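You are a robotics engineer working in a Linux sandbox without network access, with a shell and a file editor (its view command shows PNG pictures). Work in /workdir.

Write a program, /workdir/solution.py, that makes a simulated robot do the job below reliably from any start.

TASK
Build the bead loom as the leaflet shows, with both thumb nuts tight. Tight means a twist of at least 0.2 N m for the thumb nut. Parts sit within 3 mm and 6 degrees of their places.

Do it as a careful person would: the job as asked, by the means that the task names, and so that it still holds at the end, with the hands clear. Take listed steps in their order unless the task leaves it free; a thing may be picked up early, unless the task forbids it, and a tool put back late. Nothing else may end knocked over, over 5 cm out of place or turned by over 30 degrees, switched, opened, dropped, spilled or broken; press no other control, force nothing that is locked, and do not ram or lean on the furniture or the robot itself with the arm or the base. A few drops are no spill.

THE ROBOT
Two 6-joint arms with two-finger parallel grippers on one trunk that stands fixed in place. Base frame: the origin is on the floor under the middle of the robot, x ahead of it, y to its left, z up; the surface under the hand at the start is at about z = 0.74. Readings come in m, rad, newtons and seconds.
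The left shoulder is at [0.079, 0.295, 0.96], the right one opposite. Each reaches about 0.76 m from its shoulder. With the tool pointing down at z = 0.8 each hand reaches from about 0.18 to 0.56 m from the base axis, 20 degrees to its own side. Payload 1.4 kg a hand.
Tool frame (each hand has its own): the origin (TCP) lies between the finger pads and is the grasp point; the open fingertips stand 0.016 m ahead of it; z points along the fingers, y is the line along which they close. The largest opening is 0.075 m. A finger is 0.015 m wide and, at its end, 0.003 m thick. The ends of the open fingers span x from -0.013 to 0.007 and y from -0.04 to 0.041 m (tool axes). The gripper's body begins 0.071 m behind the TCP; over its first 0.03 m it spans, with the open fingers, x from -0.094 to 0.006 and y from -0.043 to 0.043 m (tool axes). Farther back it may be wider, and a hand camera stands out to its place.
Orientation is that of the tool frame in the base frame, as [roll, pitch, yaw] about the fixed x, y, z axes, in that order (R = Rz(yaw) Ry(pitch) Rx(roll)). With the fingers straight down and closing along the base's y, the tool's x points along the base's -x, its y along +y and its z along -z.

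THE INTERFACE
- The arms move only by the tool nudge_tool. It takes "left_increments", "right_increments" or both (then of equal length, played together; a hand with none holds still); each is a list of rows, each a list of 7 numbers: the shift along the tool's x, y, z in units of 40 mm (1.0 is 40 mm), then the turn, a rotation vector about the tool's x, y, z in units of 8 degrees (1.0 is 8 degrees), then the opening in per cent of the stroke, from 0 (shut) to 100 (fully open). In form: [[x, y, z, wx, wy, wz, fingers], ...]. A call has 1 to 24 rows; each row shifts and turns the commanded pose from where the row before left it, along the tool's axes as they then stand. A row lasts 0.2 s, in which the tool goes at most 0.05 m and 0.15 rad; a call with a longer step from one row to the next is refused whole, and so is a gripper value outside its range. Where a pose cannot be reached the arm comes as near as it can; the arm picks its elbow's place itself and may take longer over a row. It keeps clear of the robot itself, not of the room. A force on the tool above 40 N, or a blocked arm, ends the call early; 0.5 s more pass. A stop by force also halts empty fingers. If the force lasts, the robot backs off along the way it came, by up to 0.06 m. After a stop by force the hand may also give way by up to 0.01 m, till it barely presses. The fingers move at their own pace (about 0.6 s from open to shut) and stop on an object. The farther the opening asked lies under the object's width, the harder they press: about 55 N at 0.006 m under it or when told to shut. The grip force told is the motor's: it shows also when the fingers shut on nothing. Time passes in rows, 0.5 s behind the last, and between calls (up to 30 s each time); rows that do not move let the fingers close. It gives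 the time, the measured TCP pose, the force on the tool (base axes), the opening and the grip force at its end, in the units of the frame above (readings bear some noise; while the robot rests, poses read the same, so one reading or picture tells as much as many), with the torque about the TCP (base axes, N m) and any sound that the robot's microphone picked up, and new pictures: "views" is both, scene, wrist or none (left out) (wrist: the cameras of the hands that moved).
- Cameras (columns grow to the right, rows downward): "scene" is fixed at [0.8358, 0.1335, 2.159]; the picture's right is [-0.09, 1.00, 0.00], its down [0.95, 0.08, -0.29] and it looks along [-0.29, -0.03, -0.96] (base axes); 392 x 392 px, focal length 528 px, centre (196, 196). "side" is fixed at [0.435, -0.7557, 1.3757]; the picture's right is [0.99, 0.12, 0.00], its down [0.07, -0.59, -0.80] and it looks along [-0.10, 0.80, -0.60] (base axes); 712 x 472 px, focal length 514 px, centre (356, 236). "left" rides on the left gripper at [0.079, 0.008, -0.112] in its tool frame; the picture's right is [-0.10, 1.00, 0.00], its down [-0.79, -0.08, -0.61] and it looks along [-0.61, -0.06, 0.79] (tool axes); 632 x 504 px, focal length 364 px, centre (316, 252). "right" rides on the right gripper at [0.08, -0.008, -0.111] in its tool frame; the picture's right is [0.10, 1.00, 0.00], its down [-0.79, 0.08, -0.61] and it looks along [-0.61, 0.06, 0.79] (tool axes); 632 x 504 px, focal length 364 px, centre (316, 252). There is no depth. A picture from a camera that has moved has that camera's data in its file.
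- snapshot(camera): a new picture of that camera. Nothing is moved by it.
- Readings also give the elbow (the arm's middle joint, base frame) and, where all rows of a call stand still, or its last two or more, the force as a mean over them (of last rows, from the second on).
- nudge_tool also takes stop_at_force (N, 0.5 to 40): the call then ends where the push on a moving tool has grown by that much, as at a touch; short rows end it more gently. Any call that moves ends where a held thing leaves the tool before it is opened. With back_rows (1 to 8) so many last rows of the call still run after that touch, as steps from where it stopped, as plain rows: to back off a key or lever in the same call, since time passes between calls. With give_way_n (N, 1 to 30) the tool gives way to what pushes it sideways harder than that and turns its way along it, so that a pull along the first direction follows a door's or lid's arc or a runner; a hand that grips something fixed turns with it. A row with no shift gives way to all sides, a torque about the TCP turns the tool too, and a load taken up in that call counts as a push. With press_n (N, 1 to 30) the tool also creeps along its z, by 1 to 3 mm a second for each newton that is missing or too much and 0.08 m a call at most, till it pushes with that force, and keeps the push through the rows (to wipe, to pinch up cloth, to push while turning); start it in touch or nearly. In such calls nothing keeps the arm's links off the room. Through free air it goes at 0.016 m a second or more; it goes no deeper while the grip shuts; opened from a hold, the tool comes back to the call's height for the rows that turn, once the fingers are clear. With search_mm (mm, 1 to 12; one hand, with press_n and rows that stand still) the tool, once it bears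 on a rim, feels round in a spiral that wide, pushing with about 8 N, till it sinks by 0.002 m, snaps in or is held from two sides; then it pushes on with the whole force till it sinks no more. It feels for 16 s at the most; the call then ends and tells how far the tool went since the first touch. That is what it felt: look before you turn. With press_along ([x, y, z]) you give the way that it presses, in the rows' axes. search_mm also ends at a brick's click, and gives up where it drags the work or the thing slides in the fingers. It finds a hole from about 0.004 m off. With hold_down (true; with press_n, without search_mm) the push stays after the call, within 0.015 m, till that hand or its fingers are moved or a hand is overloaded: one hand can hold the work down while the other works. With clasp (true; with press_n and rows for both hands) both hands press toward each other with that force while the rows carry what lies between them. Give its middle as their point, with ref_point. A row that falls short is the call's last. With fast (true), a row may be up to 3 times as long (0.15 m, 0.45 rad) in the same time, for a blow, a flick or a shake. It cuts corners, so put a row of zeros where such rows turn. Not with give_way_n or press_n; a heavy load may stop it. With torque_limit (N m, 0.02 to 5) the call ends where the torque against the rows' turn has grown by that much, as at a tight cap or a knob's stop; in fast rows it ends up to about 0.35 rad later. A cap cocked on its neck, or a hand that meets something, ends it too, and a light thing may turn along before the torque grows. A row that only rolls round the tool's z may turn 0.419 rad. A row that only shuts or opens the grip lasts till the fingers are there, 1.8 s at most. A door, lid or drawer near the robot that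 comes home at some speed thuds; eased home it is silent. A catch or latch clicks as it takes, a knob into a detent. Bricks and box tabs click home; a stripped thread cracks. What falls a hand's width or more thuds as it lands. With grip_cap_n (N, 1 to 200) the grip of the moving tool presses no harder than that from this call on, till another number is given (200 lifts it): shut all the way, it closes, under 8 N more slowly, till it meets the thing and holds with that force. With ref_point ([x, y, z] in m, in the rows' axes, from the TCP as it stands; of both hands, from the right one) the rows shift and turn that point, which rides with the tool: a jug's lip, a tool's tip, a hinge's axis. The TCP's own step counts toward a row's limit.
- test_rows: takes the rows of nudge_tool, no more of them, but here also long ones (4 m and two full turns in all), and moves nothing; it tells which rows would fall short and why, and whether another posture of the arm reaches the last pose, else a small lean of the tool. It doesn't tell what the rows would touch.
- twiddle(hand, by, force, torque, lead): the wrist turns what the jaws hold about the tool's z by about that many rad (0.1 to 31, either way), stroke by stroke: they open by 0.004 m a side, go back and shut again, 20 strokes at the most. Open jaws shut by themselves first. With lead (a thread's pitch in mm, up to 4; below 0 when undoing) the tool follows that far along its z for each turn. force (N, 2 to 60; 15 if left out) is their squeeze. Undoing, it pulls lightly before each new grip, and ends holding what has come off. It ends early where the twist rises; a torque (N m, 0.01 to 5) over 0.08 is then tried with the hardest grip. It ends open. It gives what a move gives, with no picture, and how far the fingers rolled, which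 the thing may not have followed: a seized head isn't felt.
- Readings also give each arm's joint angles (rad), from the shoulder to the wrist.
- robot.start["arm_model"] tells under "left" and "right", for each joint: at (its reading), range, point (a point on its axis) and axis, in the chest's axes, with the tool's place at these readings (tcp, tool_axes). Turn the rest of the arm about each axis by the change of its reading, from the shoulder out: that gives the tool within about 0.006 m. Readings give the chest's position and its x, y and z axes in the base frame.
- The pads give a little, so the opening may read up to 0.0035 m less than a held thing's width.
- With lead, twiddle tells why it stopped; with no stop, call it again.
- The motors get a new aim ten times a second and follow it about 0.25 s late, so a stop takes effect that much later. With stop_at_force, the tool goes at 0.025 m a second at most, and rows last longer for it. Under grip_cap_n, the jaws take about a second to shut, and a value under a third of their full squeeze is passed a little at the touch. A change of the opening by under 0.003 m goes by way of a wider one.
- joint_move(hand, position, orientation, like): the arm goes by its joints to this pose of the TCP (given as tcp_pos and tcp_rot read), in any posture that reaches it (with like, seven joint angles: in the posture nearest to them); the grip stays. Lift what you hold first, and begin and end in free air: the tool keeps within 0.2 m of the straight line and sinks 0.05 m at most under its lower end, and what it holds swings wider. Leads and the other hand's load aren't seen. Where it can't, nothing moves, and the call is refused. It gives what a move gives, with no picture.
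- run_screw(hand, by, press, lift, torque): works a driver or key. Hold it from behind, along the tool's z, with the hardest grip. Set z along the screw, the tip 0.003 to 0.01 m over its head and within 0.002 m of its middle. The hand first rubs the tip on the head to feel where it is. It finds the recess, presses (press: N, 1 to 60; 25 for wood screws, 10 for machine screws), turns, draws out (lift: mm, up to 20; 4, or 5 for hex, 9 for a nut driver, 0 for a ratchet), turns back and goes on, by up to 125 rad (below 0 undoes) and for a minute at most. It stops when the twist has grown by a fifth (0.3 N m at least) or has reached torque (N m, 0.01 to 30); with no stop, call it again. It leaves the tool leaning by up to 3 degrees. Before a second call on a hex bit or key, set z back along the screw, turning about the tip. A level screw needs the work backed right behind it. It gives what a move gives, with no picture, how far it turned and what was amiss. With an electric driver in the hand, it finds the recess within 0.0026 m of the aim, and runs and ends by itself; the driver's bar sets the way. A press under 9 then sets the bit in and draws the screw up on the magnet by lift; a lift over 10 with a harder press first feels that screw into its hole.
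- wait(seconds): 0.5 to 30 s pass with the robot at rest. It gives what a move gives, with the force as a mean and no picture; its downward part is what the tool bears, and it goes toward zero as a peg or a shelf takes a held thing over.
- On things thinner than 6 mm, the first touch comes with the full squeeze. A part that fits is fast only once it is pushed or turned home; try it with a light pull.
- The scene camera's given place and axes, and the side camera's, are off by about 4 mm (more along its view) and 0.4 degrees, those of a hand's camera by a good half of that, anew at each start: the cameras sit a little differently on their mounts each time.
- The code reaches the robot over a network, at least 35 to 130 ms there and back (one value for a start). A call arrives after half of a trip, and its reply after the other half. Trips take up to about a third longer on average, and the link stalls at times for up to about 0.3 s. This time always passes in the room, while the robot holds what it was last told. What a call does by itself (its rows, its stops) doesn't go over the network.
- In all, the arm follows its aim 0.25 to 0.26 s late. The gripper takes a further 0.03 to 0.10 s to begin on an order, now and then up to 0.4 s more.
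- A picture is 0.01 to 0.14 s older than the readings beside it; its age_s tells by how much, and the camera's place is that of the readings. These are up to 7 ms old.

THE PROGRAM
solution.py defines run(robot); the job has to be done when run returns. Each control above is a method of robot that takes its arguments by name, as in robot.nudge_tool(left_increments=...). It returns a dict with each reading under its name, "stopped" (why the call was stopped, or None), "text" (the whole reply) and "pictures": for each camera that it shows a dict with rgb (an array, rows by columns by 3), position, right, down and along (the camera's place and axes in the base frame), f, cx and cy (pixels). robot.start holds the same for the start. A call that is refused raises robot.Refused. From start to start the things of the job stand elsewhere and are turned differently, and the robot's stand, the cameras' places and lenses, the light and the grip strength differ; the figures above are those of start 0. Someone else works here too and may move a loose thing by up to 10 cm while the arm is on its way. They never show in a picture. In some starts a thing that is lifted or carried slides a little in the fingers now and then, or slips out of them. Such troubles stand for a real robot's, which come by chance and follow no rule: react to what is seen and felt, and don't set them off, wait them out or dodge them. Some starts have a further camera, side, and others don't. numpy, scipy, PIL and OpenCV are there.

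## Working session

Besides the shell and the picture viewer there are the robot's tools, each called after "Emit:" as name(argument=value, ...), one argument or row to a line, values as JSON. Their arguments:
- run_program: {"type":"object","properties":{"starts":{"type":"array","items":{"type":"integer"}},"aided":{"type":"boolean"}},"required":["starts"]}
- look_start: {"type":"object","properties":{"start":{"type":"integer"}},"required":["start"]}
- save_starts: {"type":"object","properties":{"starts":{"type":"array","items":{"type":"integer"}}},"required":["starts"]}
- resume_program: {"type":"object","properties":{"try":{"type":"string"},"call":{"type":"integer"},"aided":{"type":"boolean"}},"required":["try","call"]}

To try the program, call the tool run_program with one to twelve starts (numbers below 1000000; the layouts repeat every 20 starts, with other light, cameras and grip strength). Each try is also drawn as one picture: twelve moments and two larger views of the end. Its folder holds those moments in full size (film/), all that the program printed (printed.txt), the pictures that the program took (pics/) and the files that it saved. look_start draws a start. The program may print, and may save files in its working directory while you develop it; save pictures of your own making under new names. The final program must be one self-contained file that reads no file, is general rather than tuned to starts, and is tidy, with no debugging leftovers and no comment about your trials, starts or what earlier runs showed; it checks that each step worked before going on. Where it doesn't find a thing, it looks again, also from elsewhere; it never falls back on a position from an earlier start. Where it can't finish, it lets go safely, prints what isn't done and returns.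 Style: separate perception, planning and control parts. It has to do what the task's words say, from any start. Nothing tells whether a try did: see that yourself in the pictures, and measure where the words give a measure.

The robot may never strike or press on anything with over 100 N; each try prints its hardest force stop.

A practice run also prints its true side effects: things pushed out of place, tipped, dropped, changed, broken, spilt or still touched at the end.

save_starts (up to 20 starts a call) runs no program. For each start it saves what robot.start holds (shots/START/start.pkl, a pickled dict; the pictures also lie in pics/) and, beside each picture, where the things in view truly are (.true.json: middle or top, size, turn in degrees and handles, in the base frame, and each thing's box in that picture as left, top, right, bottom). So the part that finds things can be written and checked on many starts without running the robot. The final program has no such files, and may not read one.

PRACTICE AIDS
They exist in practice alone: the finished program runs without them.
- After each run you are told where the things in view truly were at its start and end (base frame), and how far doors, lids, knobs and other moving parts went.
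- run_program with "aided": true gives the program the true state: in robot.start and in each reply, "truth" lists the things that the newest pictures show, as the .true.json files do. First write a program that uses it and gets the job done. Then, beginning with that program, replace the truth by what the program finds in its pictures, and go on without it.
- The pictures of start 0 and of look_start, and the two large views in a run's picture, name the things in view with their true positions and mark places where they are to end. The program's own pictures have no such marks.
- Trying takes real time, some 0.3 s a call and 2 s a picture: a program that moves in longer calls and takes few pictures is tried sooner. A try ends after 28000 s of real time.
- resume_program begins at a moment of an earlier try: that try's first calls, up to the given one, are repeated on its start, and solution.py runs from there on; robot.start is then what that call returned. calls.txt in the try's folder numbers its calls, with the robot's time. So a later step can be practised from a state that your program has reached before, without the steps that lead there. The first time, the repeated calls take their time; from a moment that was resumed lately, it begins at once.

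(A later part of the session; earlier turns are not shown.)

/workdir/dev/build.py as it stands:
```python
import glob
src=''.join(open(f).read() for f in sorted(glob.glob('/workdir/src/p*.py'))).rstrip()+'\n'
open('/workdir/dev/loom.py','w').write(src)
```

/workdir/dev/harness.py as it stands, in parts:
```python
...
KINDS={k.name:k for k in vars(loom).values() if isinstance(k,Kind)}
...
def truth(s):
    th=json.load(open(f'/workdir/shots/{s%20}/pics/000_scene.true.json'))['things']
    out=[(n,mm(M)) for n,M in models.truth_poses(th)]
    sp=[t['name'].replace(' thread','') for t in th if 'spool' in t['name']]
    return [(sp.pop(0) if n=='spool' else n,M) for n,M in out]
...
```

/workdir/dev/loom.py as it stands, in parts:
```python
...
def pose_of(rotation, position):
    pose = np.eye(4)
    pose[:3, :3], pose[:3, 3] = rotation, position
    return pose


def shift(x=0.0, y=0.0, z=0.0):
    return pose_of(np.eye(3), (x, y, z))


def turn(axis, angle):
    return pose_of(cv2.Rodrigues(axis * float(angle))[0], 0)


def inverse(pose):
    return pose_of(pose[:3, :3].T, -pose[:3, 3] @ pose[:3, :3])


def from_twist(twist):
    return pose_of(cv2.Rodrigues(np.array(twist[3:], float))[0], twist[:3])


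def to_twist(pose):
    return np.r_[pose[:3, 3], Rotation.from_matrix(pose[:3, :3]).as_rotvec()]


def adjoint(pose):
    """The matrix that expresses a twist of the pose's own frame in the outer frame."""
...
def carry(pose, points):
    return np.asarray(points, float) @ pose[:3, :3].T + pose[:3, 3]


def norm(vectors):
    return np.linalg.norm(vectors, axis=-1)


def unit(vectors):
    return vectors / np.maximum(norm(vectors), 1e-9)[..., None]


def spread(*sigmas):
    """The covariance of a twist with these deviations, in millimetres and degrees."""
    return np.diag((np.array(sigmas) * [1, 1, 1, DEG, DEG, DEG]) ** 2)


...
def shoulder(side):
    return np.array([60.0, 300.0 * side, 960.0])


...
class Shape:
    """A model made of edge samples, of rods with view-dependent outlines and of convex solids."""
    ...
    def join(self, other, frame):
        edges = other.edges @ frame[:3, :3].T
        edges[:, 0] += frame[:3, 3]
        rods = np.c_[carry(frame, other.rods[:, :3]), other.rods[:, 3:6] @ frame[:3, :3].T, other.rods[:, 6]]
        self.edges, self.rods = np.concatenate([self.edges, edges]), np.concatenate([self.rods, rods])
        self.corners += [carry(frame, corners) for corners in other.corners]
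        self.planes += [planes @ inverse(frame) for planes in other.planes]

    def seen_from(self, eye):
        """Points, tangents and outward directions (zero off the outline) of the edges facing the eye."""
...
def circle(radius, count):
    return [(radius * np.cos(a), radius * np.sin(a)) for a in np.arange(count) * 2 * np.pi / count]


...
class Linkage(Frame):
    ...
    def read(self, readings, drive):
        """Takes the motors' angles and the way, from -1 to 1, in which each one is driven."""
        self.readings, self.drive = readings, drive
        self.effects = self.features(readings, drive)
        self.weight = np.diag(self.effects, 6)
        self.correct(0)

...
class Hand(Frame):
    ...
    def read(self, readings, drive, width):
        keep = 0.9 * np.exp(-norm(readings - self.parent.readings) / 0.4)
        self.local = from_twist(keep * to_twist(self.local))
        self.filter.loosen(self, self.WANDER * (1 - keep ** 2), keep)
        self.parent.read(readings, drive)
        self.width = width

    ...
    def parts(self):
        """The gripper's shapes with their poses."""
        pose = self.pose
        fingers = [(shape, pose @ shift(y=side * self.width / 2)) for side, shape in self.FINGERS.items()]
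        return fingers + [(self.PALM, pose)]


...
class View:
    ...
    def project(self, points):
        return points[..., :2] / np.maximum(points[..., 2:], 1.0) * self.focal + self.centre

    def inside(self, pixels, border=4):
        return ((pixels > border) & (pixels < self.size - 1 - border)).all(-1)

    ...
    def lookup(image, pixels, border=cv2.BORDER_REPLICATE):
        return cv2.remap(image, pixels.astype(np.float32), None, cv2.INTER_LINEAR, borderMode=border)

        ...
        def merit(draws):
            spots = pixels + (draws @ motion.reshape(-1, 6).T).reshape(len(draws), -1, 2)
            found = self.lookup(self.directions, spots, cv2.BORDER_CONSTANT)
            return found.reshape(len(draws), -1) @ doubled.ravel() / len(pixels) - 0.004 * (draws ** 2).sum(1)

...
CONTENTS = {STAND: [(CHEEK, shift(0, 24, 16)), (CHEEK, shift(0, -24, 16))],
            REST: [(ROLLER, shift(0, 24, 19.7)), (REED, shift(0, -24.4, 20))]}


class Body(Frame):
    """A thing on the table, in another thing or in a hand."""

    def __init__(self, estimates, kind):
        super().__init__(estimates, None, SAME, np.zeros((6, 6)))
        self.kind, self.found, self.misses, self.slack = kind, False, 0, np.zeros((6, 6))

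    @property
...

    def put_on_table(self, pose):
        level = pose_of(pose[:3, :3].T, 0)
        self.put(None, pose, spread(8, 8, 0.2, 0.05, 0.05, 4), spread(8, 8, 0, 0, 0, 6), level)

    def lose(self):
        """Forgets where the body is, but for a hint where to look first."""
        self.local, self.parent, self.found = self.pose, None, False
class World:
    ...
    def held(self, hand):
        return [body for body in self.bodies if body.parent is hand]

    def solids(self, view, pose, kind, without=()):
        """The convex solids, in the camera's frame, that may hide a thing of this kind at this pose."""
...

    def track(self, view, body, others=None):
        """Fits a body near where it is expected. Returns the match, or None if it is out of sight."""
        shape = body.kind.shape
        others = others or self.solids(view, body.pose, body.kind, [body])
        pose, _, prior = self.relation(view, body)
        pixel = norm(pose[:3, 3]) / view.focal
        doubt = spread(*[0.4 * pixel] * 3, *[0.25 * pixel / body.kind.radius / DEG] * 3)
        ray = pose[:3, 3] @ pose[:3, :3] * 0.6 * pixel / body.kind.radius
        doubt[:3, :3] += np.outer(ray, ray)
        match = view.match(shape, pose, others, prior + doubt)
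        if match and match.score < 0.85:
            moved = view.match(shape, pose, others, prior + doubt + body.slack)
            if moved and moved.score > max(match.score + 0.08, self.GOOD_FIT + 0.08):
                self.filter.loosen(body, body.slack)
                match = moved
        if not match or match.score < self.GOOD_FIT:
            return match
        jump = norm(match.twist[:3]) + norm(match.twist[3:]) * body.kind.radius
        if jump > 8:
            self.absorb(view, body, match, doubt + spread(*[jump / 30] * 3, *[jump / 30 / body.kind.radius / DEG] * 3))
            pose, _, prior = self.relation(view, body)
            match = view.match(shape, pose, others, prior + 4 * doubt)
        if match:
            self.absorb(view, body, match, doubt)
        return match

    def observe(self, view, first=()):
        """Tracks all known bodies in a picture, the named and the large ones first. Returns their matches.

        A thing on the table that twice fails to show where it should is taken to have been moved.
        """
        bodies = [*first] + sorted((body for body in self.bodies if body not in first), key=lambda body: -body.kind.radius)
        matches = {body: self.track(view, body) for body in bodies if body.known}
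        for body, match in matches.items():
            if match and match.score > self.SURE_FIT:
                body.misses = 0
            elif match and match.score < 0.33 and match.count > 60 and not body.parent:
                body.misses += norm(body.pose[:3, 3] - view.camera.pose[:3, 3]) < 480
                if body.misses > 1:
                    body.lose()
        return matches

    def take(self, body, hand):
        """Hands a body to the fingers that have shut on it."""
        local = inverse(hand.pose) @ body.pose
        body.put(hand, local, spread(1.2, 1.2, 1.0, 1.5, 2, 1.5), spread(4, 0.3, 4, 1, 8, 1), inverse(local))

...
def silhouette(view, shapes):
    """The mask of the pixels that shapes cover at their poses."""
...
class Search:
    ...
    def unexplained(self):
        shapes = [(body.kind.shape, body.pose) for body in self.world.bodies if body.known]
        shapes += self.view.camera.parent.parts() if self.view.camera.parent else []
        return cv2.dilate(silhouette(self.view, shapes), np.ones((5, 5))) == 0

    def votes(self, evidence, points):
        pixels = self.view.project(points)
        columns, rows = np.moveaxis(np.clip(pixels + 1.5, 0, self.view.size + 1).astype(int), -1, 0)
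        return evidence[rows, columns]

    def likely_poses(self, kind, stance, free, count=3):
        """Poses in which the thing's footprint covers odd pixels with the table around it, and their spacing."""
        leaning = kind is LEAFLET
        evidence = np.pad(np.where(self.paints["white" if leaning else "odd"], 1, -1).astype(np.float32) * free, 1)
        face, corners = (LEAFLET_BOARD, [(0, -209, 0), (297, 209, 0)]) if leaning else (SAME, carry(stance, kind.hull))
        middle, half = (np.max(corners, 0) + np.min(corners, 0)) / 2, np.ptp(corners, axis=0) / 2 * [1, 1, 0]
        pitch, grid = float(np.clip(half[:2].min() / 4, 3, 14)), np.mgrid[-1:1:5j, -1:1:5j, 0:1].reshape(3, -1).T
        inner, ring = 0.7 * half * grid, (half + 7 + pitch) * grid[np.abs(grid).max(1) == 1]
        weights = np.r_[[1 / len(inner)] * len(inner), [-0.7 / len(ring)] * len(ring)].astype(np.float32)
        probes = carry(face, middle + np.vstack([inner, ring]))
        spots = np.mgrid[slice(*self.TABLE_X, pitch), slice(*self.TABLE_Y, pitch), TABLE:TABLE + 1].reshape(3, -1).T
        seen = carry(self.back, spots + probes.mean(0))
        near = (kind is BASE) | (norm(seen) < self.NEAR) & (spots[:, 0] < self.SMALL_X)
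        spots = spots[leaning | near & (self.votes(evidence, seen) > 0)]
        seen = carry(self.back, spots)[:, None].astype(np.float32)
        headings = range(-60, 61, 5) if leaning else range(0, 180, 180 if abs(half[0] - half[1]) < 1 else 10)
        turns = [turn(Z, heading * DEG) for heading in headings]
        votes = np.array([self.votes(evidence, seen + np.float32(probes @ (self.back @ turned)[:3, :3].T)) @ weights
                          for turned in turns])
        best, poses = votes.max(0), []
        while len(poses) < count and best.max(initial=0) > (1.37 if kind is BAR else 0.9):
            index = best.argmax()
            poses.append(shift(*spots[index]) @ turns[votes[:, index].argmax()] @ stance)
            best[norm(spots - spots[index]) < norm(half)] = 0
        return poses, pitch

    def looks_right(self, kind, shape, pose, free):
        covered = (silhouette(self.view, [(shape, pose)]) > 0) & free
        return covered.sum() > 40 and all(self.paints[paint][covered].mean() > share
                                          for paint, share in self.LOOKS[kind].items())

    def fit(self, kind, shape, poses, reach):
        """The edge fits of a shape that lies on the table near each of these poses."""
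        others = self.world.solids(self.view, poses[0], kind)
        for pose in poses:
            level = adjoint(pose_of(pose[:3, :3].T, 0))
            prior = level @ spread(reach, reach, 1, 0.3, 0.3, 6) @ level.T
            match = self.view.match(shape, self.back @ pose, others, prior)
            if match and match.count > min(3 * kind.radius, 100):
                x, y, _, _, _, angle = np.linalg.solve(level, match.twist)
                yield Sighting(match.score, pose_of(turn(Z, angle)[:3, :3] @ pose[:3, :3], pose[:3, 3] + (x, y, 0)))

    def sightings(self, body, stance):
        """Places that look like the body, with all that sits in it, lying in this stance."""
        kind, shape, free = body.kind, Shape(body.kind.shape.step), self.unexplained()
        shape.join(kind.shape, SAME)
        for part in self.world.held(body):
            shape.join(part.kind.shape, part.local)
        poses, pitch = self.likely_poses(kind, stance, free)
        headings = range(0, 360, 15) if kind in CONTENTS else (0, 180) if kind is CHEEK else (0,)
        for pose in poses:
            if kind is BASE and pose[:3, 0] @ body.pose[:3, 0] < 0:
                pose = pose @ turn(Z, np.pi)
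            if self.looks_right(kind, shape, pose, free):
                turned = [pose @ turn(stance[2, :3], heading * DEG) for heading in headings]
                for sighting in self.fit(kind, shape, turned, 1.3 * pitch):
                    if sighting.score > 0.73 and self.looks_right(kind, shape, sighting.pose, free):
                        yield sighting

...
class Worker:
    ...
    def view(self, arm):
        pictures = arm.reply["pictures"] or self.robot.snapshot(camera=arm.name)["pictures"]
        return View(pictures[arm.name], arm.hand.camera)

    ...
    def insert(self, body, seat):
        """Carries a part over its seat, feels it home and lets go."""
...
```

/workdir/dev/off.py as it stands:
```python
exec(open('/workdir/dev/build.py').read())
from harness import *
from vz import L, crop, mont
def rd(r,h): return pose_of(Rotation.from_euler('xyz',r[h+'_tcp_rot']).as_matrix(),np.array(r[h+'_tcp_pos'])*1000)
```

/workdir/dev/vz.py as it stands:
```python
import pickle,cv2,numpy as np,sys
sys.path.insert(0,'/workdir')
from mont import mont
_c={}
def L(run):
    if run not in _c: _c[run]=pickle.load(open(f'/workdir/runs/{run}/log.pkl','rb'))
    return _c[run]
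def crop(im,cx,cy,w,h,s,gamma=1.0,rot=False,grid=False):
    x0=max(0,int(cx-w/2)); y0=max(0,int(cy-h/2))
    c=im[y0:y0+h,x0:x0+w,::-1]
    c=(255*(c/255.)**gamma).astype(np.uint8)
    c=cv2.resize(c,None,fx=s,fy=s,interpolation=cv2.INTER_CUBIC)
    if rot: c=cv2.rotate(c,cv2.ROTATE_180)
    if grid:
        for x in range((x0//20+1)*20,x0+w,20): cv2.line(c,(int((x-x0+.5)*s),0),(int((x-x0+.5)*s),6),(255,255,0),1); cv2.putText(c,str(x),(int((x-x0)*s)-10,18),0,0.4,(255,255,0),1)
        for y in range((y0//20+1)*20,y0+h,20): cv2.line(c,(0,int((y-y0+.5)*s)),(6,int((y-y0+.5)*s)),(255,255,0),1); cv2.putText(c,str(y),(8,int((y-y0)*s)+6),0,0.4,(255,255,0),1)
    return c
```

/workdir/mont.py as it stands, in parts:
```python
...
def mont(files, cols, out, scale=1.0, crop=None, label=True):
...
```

View /workdir/view/m.png

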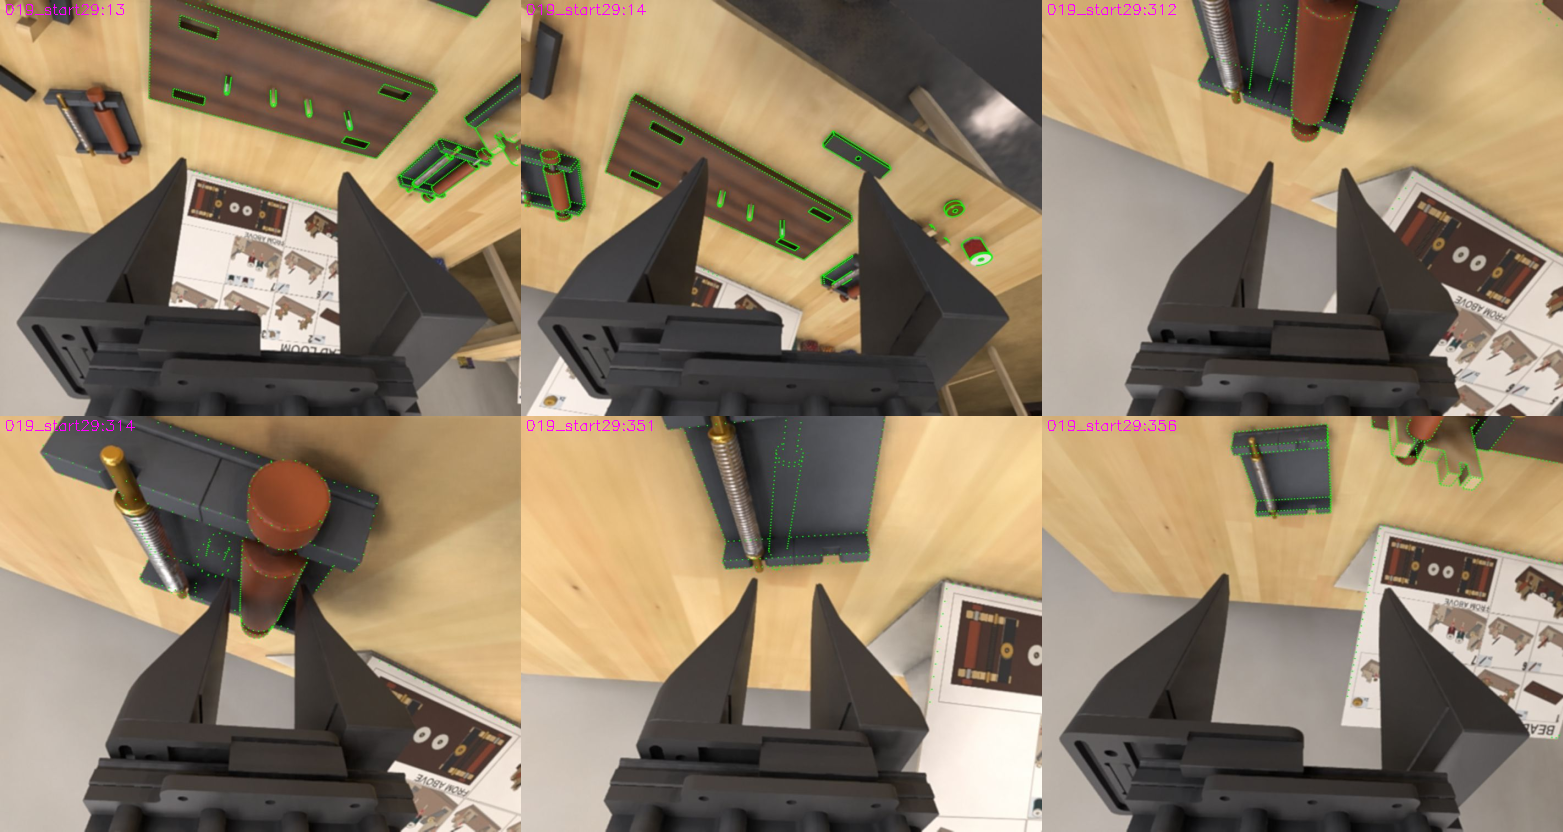

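```bash
cd /workdir/dev; cat t10.py; time python t10.py 2 11 13 3 5 8 15 19; python - <<'E'
from off import *
ims=[]
for s in (2,11,13,3,5,8,15,19):
    im=np.full((420,760,3),255,np.uint8); T=lambda p:(int(380-p[1]*.55),int(440-p[0]*.55))
    for n,M in truth(s):
        k=KINDS.get(n)
        if not k: continue
        for c in k.shape.corners: cv2.polylines(im,[cv2.convexHull(np.array([T(p) for p in carry(M,c)]))],True,(0,0,255) if 'red' in n else (150,150,0) if 'teal' in n else (0,0,0))
    for sd in(1,-1):
        for r in (560,660): cv2.circle(im,T((60,300*sd)),int(r*.55),(200,200,200))
    cv2.putText(im,str(s),(10,20),0,.7,(0,0,255)); ims.append(im)
mont(ims,2,'/workdir/view/m.png')
E
```

```text
from off import *
LEAF={0:(688,84,15),1:(696,50,9),2:(795,-2,-3),3:(738,68,-8),9:(681,21,-9),10:(664,23,-3),13:(684,212,-1),15:(618,67,-3),18:(662,61,1),19:(729,68,-6)}
def setup(s):
    w=World(); init_truth(w,s)
    if s in LEAF: w.bodies[1].put_on_table(shift(*LEAF[s][:2],TABLE)@turn(Z,LEAF[s][2]*DEG))
    return w
if __name__=='__main__':
  for s in map(int,sys.argv[1:]):
    w=setup(s); out=[]; t=time.time(); S=seats(w.base.pose)
    for i,seat in enumerate(S):
        free=[b for b in w.bodies if b.kind is seat.kind and b.parent is not w.base]
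        b,p=choose_pick(w,free,[x for x in S[i:] if x.kind is seat.kind],Counter())
        out.append('%s%s%.1f'%(seat.kind.name[:2],p.hand.name[0].upper()+('f' if p.grasp.width==12 else ''),p.cost) if p else seat.kind.name[:2]+'---')
        w.seat(b,w.base,seat.local)
        if seat.kind is NUT:
            st=choose_strokes(w,b,w.base.pose@shift(z=-THREAD)@seat.local); out.append('[%s%d:%d]'%(st[0].name[0],st[1],st[2][0]-st[2][-1]) if st else '[---]')
    print(s,' '.join(out),'%.0fs'%(time.time()-t))
2 chRf4.0 ch--- chR0.6 chL0.6 ba--- baR1.2 nuL2.8 [---] nuR0.4 [r15:180] ro--- roL0.4 reRf10.0 reLf0.9 teR1.0 reL1.1 4s
11 chL0.6 chL0.4 chR1.1 chR0.2 baL0.7 baR0.7 nuL0.0 [l15:180] nu--- [r20:145] roL1.2 roR4.7 reLf3.5 reRf1.6 teR0.7 reL0.1 3s
13 chL0.9 chL1.1 chL2.1 chR0.6 baL0.2 ba--- nuL0.5 [l15:180] nuR0.4 [l20:160] roL0.6 ro--- reLf0.5 reRf7.3 teR1.5 reL0.2 3s
3 chL1.1 chL1.2 chL4.8 chR3.5 baL0.3 baR0.7 nuL0.2 [l20:180] nuR2.6 [r20:155] roL0.7 roR0.3 reLf0.5 reRf0.4 teR0.9 reL3.7 3s
5 chL0.6 chL3.8 chR1.3 chL3.7 baL7.6 baR0.8 nuL0.1 [l20:180] nuR0.2 [r20:145] roL0.8 roR0.3 reLf0.6 reRf0.4 teR0.8 reL2.1 3s
8 chL1.6 chL0.7 chL5.2 chR2.4 baL0.5 baR0.4 nuL0.0 [l20:180] nuR0.4 [r20:145] roL0.9 roR0.8 reLf0.2 reRf0.5 teR0.9 reL1.6 3s
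15 chL0.4 chL0.7 chR2.0 chR0.4 baL0.8 baL7.4 nuL0.1 [l15:180] nuR0.4 [l20:180] roL0.2 roR0.5 reLf0.1 reRf0.7 teR1.0 reL0.0 3s
19 chL1.8 chR1.0 chR1.5 chR0.6 baL3.2 baR1.1 nuL0.1 [l20:160] nuR0.4 [r25:80] roL0.4 roR1.0 reLf0.4 reRf1.1 teR0.4 reL4.2 3s
real	0m26.883s
user	0m26.558s
sys	0m0.280s
```

View /workdir/view/m.png

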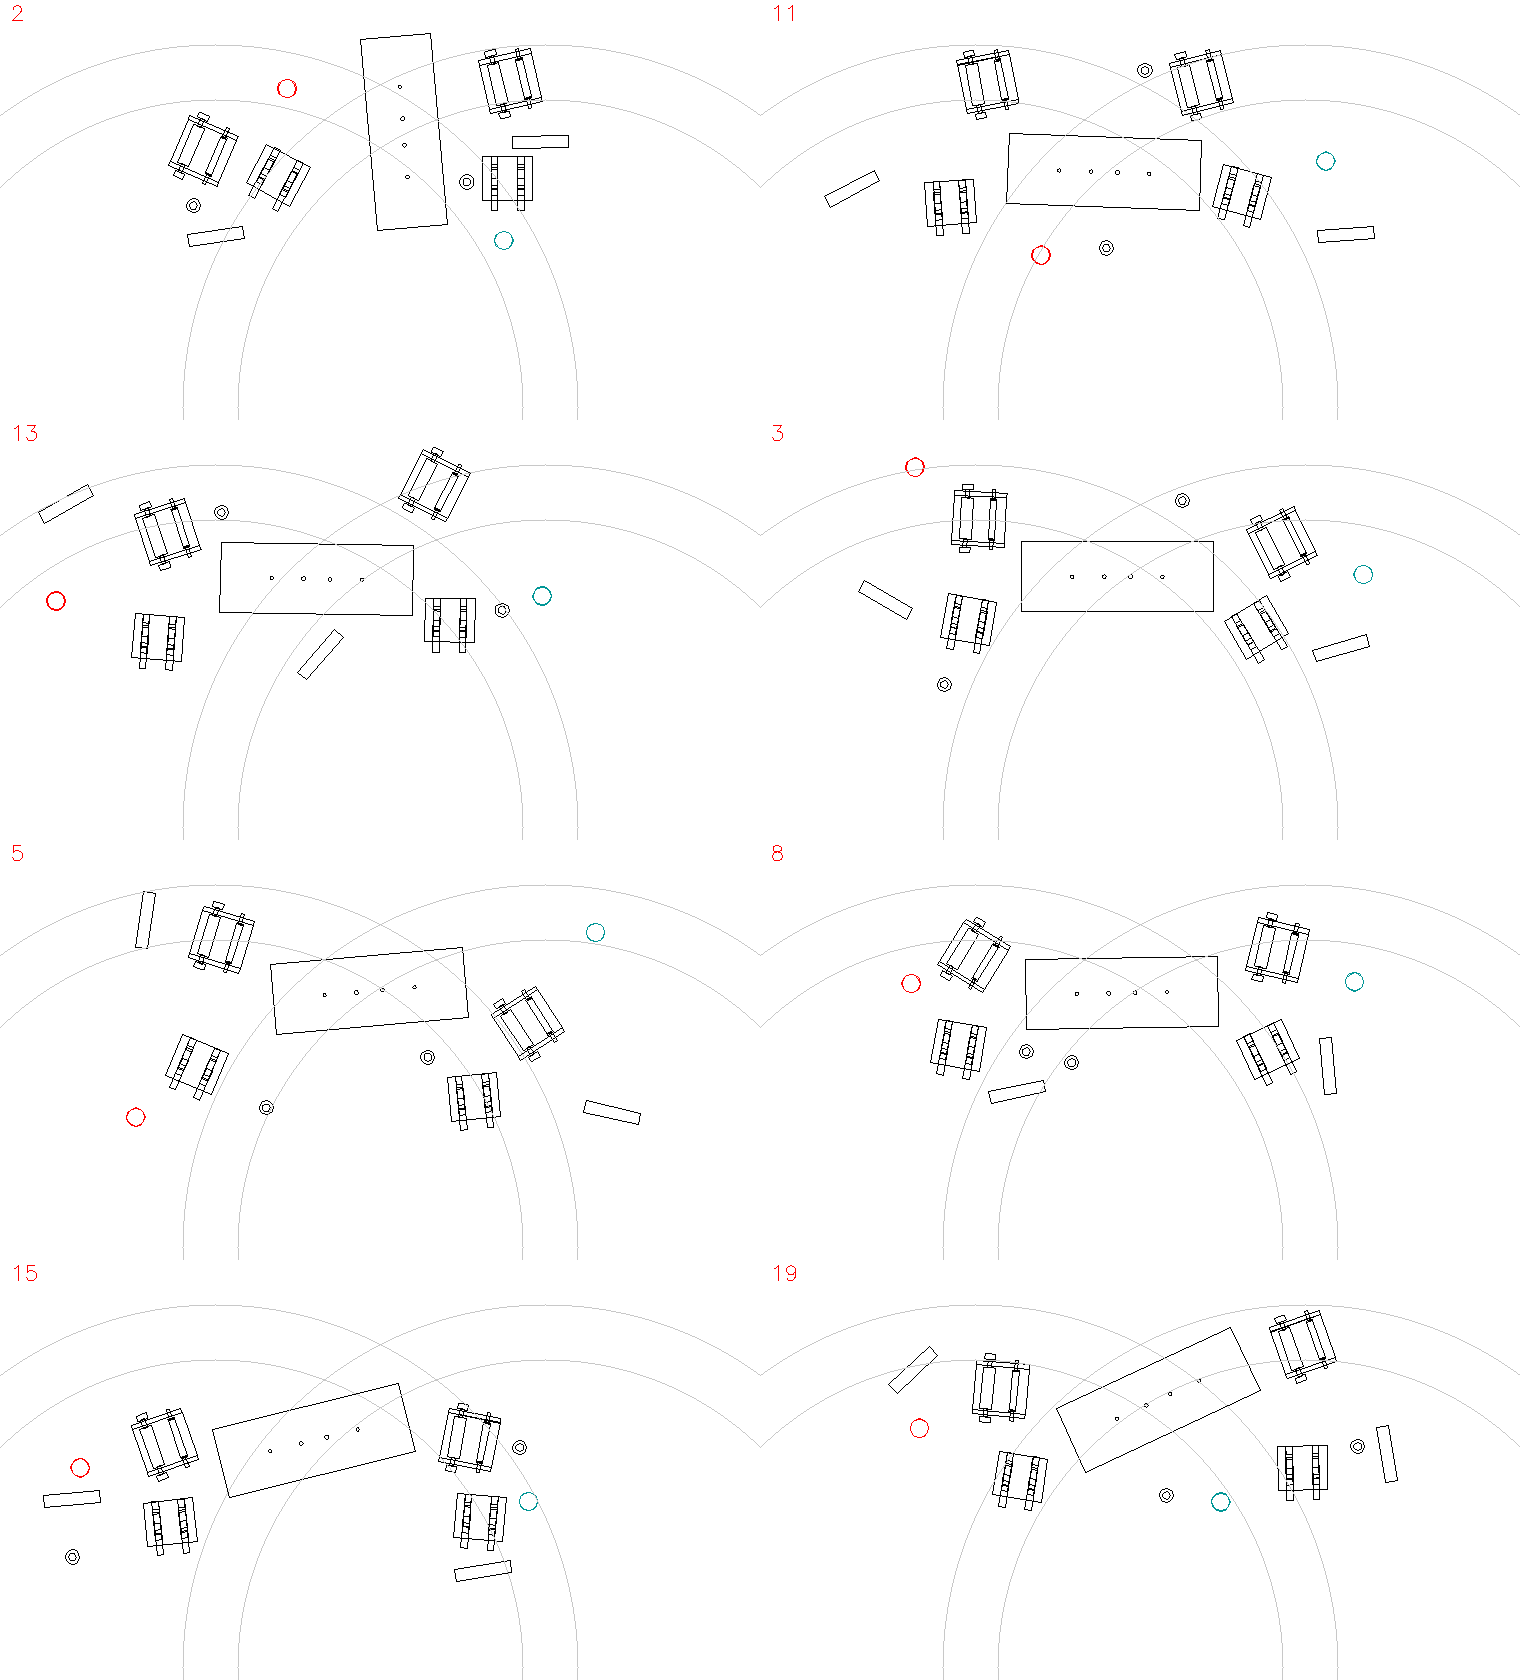

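```bash
cd /workdir; cp -r src /tmp/src_019; cat > dev/ed.py <<'E'
def sub(f,a,b):
    f='/workdir/src/'+f; import glob; f=glob.glob(f+'*')[0]
    s=open(f).read(); assert s.count(a)==1,(f,a,s.count(a)); open(f,'w').write(s.replace(a,b))
def cut(f,a,b,new):
    "replace from the start of a up to (not including) b"
    f='/workdir/src/'+f; import glob; f=glob.glob(f+'*')[0]
    s=open(f).read(); assert s.count(a)==1,(f,a,s.count(a)); i=s.index(a); j=s.index(b,i+1) if b else len(s); open(f,'w').write(s[:i]+new+s[j:])
E
cd dev; python - <<'E'
from ed import *
# ---- world
sub('p4','''            REST: [(ROLLER, shift(0, 24, 19.7)), (REED, shift(0, -24.4, 20))]}
''','''            REST: [(ROLLER, shift(0, 24, 19.7)), (REED, shift(0, -24.4, 20))]}
# The ways in which each part can lie on the table.
STANCES = {CHEEK: [shift(z=5.9) @ turn(X, way * np.pi / 2) for way in (1, -1)],
           ROLLER: [shift(z=11)], REED: [shift(z=6)], BAR: [SAME],
           NUT: [SAME, shift(z=12.9) @ ALONG_X, shift(z=NUT_HEIGHT) @ turn(X, np.pi)],
           TEAL: [SAME, shift(z=17) @ ALONG_X], RED: [SAME, shift(z=17) @ ALONG_X]}
''')
sub('p4','''        self.kind, self.found, self.misses, self.slack = kind, False, 0, np.zeros((6, 6))
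''','''        self.kind, self.slack = kind, np.zeros((6, 6))
        self.found, self.handled, self.misses = False, False, 0
''')
sub('p4','''    def put_on_table(self, pose):
        level = pose_of(pose[:3, :3].T, 0)
        self.put(None, pose, spread(8, 8, 0.2, 0.05, 0.05, 4), spread(8, 8, 0, 0, 0, 6), level)
''','''    def put_on_table(self, pose):
        self.put(None, pose, spread(8, 8, 0.2, 0.05, 0.05, 4), spread(8, 8, 0, 0, 0, 6), level_axes(pose))

    def put_on_things(self, pose):
        self.put(None, pose, spread(8, 8, 6, 8, 8, 4), spread(5, 5, 3, 4, 4, 5), level_axes(pose))
''')
sub('p0','''def to_twist(pose):''','''def level_axes(pose):
    """The axes of the robot's base, as seen from a pose."""
    return pose_of(pose[:3, :3].T, 0)


def to_twist(pose):''')
sub('p4','''    def track(self, view, body, others=None):
        """Fits a body near where it is expected. Returns the match, or None if it is out of sight."""
        shape = body.kind.shape
        others = others or self.solids(view, body.pose, body.kind, [body])
''','''    def track(self, view, body, loose=True):
        """Fits a body near where it is expected. Returns the match, or None if it is out of sight.

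        A loose body may also have been moved a little.
        """
        shape, others = body.kind.shape, self.solids(view, body.pose, body.kind, [body])
''')
sub('p4','''        if match and match.score < 0.85:
''','''        if loose and match and match.score < 0.85:
''')
sub('p4','''        matches = {body: self.track(view, body) for body in bodies if body.known}''','''        matches = {body: self.track(view, body, body in first or not body.parent) for body in bodies if body.known}''')
sub('p4','''        local = inverse(hand.pose) @ body.pose
''','''        local, body.handled = inverse(hand.pose) @ body.pose, True
''')
# ---- finder
sub('p5','''            level = adjoint(pose_of(pose[:3, :3].T, 0))
''','''            level = adjoint(level_axes(pose))
''')
cut('p5','    def likely_poses','        leaning =','''    def likely_poses(self, kind, free, count=3):
        """Poses in which the thing's footprint covers odd pixels with the table around it, and their spacing."""
''')
sub('p5','(SAME, carry(stance, kind.hull))','(SAME, kind.hull)')
sub('p5','turns[votes[:, index].argmax()] @ stance)','turns[votes[:, index].argmax()])')
cut('p5','    def sightings(self, body, stance)',None,'''    def sightings(self, body):
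        """Places that look like the body, with all that sits in it, standing on the table."""
        kind, shape, free = body.kind, Shape(body.kind.shape.step), self.unexplained()
        shape.join(kind.shape, SAME)
        for part in self.world.held(body):
            shape.join(part.kind.shape, part.local)
        poses, pitch = self.likely_poses(kind, free)
        for pose in poses:
            if kind is BASE and pose[:3, 0] @ body.pose[:3, 0] < 0:
                pose = pose @ turn(Z, np.pi)
            if self.looks_right(kind, shape, pose, free):
                turned = [pose @ turn(Z, heading * DEG) for heading in range(0, 360, 15 if kind in CONTENTS else 360)]
                for sighting in self.fit(kind, shape, turned, 1.3 * pitch):
                    if sighting.score > 0.73 and self.looks_right(kind, shape, sighting.pose, free):
                        yield sighting

    def discover(self, bodies):
        """Puts those of the missing bodies that stand on the table in the picture into the world."""
        for body in bodies:
            sightings = self.sightings(body) if body.kind in STOCK else []
            sighting = max(sightings, key=lambda sighting: sighting.score, default=None)
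            if sighting:
                body.put_on_table(sighting.pose)
                self.world.track(self.view, body)


class Sweep(Search):
    """Finds a fallen part, on the table or on other things, by the edges that nothing else explains."""

    TILE, PITCH, NEAR, LEVELS = 100, 4, 430, (0, 8, 16, 28, 44, 62)

    def __init__(self, world, view):
        super().__init__(world, view)
        self.things = [body for body in world.bodies if body.known]
        screens = [(body.kind.shape, body.pose) for body in self.things if body.kind is LEAFLET]
        self.free = cv2.dilate(silhouette(view, screens + view.camera.parent.parts()), np.ones((5, 5))) == 0
        self.fresh = self.free.astype(np.float32)
        for body in self.things:
            for pixel in self.samples(body.kind, body.pose, [body]).pixels:
                cv2.circle(self.fresh, pixel.round().astype(int).tolist(), 3, 0, -1)
        self.field = cv2.GaussianBlur(view.directions * self.fresh[..., None], (0, 0), 2)

    def samples(self, kind, pose, without=()):
        return self.view.samples(kind.shape, self.back @ pose, self.world.solids(self.view, pose, kind, without))

    def tiles(self, kind):
        """The middles of squares in sight, at each level at which something there could bear the part."""
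        tops = np.vstack([[(0, 0, TABLE)]] + [carry(body.pose, body.kind.shape.edges[:, 0])
                                              for body in self.things if body.kind is not LEAFLET])
        for x, y in itertools.product(range(*self.TABLE_X, self.TILE), range(*self.TABLE_Y, self.TILE)):
            seen = carry(self.back, (x, y, TABLE))
            if 0 < seen[2] and norm(seen) < self.NEAR and self.view.inside(self.view.project(seen), -50):
                top = tops[norm(tops[:, :2] - (x, y)) < 0.7 * self.TILE + kind.radius, 2].max(initial=TABLE)
                yield from (shift(x, y, TABLE + level) for level in self.LEVELS if TABLE + level < top + 5)

    def best_shift(self, kind, pose):
        """The pose, shifted within its tile to where its edges meet most fresh ones, with that merit."""
        points, tangents, _ = kind.shape.seen_from(inverse(self.back @ pose)[:3, 3])
        chosen = np.linspace(0, len(points) - 1, 48).astype(int)
        starts, ends = (carry(self.back @ pose, p[chosen]) for p in (points, points + tangents))
        along = unit(self.view.project(ends) - self.view.project(starts))
        doubled = np.c_[along[:, 1] ** 2 - along[:, 0] ** 2, -2 * along.prod(1)]
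        span = slice(-self.TILE / 2, self.TILE / 2, self.PITCH)
        offsets = np.mgrid[span, span, 0:1].reshape(3, -1).T
        pixels = self.view.project(np.float32(starts) + np.float32(offsets @ self.back[:3, :3].T)[:, None])
        merits = self.view.lookup(self.field, pixels, cv2.BORDER_CONSTANT).reshape(len(offsets), -1) @ doubled.ravel()
        return Sighting(merits.max(), shift(*offsets[merits.argmax()]) @ pose)

    def sightings(self, body):
        kind, guesses = body.kind, []
        for stance in STANCES[kind] + [SAME] * (kind is CHEEK):
            spin = 360 if kind is CHEEK else 1 if kind.axis is Z and stance[2, 2] ** 2 > 0.5 else 180 + 180 * (kind is NUT)
            headings = np.arange(0, spin, 450 / kind.radius)
            found = [(self.best_shift(kind, tile @ turn(Z, heading * DEG) @ stance), tile[2, 3] == TABLE)
                     for tile in self.tiles(kind) for heading in headings]
            for flat in (True, False):
                guesses += sorted((item for item in found if item[1] == flat), key=lambda item: -item[0].score)[:6]
        for guess, flat in guesses:
            level = adjoint(level_axes(guess.pose))
            prior = level @ (spread(4, 4, 0.5, 0.3, 0.3, 5) if flat else spread(4, 4, 6, 12, 12, 5)) @ level.T
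            pose, others = guess.pose, self.world.solids(self.view, guess.pose, kind)
            for share in (1, 0.3):
                match = self.view.match(kind.shape, self.back @ pose, others, share * prior)
                pose = pose @ from_twist(match.twist) if match else pose
            pixels = self.samples(kind, pose).pixels
            if match and len(pixels) > 40 and self.looks_right(kind, kind.shape, pose, self.free):
                fresh = self.view.lookup(self.fresh, pixels[None]).mean()
                yield Sighting(match.score * min(1, fresh / 0.7) - 0.04 * (not flat), pose), flat

    def discover(self, bodies):
        """Puts those of the missing parts that the picture shows into the world."""
        for body in bodies:
            sighting, flat = max(self.sightings(body), key=lambda item: item[0].score, default=(None, None))
            if sighting and sighting.score > 0.6:
                (body.put_on_table if flat else body.put_on_things)(sighting.pose)
                self.world.track(self.view, body)


''')
E
python - <<'E'
import sys; sys.path.insert(0,'/workdir/dev')
from off import *
for s in range(20):
    B=[M for n,M in truth(s) if n=='base'][0]
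    d=lambda p:min(norm((carry(B,p)-shoulder(sd))[:2]) for sd in(1,-1))
    print(s,B[:2,3],'%.0f'%np.degrees(np.arctan2(B[1,0],B[0,0])),'mortise %.0f stud %.0f peg %.0f'%(max(d((e*110,r*45,0)) for e in(1,-1) for r in(1,-1)),max(d((e*82,0,0)) for e in(1,-1)),max(d((e*24,0,0)) for e in(1,-1))),'minx %.0f'%min(carry(M,KINDS[n].hull)[:,0].min() for n,M in truth(s) if n in KINDS))
E
```

```text
0 [484. 113.] -87 mortise 559 stud 506 peg 475 minx 272
1 [455.  99.] -93 mortise 520 stud 482 peg 453 minx 273
2 [560. -43.] 5 mortise 671 stud 639 peg 584 minx 346
3 [515.  41.] -90 mortise 551 stud 524 peg 536 minx 306
4 [471.  48.] -85 mortise 525 stud 496 peg 497 minx 275
5 [525.  19.] 95 mortise 562 stud 528 peg 552 minx 272
6 [515.  35.] 91 mortise 550 stud 522 peg 539 minx 266
7 [499.  -1.] -90 mortise 520 stud 491 peg 519 minx 281
8 [522.  33.] -89 mortise 556 stud 527 peg 546 minx 321
9 [458. -63.] -94 mortise 518 stud 492 peg 477 minx 298
10 [480.  30.] -90 mortise 514 stud 488 peg 513 minx 271
11 [487.  65.] -92 mortise 532 stud 510 peg 499 minx 319
12 [474.  84.] -88 mortise 539 stud 512 peg 479 minx 238
13 [511. 115.] -91 mortise 576 stud 523 peg 497 minx 327
14 [511. -32.] -92 mortise 548 stud 518 peg 538 minx 256
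15 [472. 120.] -76 mortise 556 stud 504 peg 465 minx 216
16 [512.  65.] -85 mortise 569 stud 540 peg 523 minx 283
17 [472.  47.] -86 mortise 523 stud 495 peg 498 minx 308
18 [475. -10.] -81 mortise 513 stud 476 peg 501 minx 281
19 [546. -33.] 115 mortise 603 stud 555 peg 557 minx 343
```

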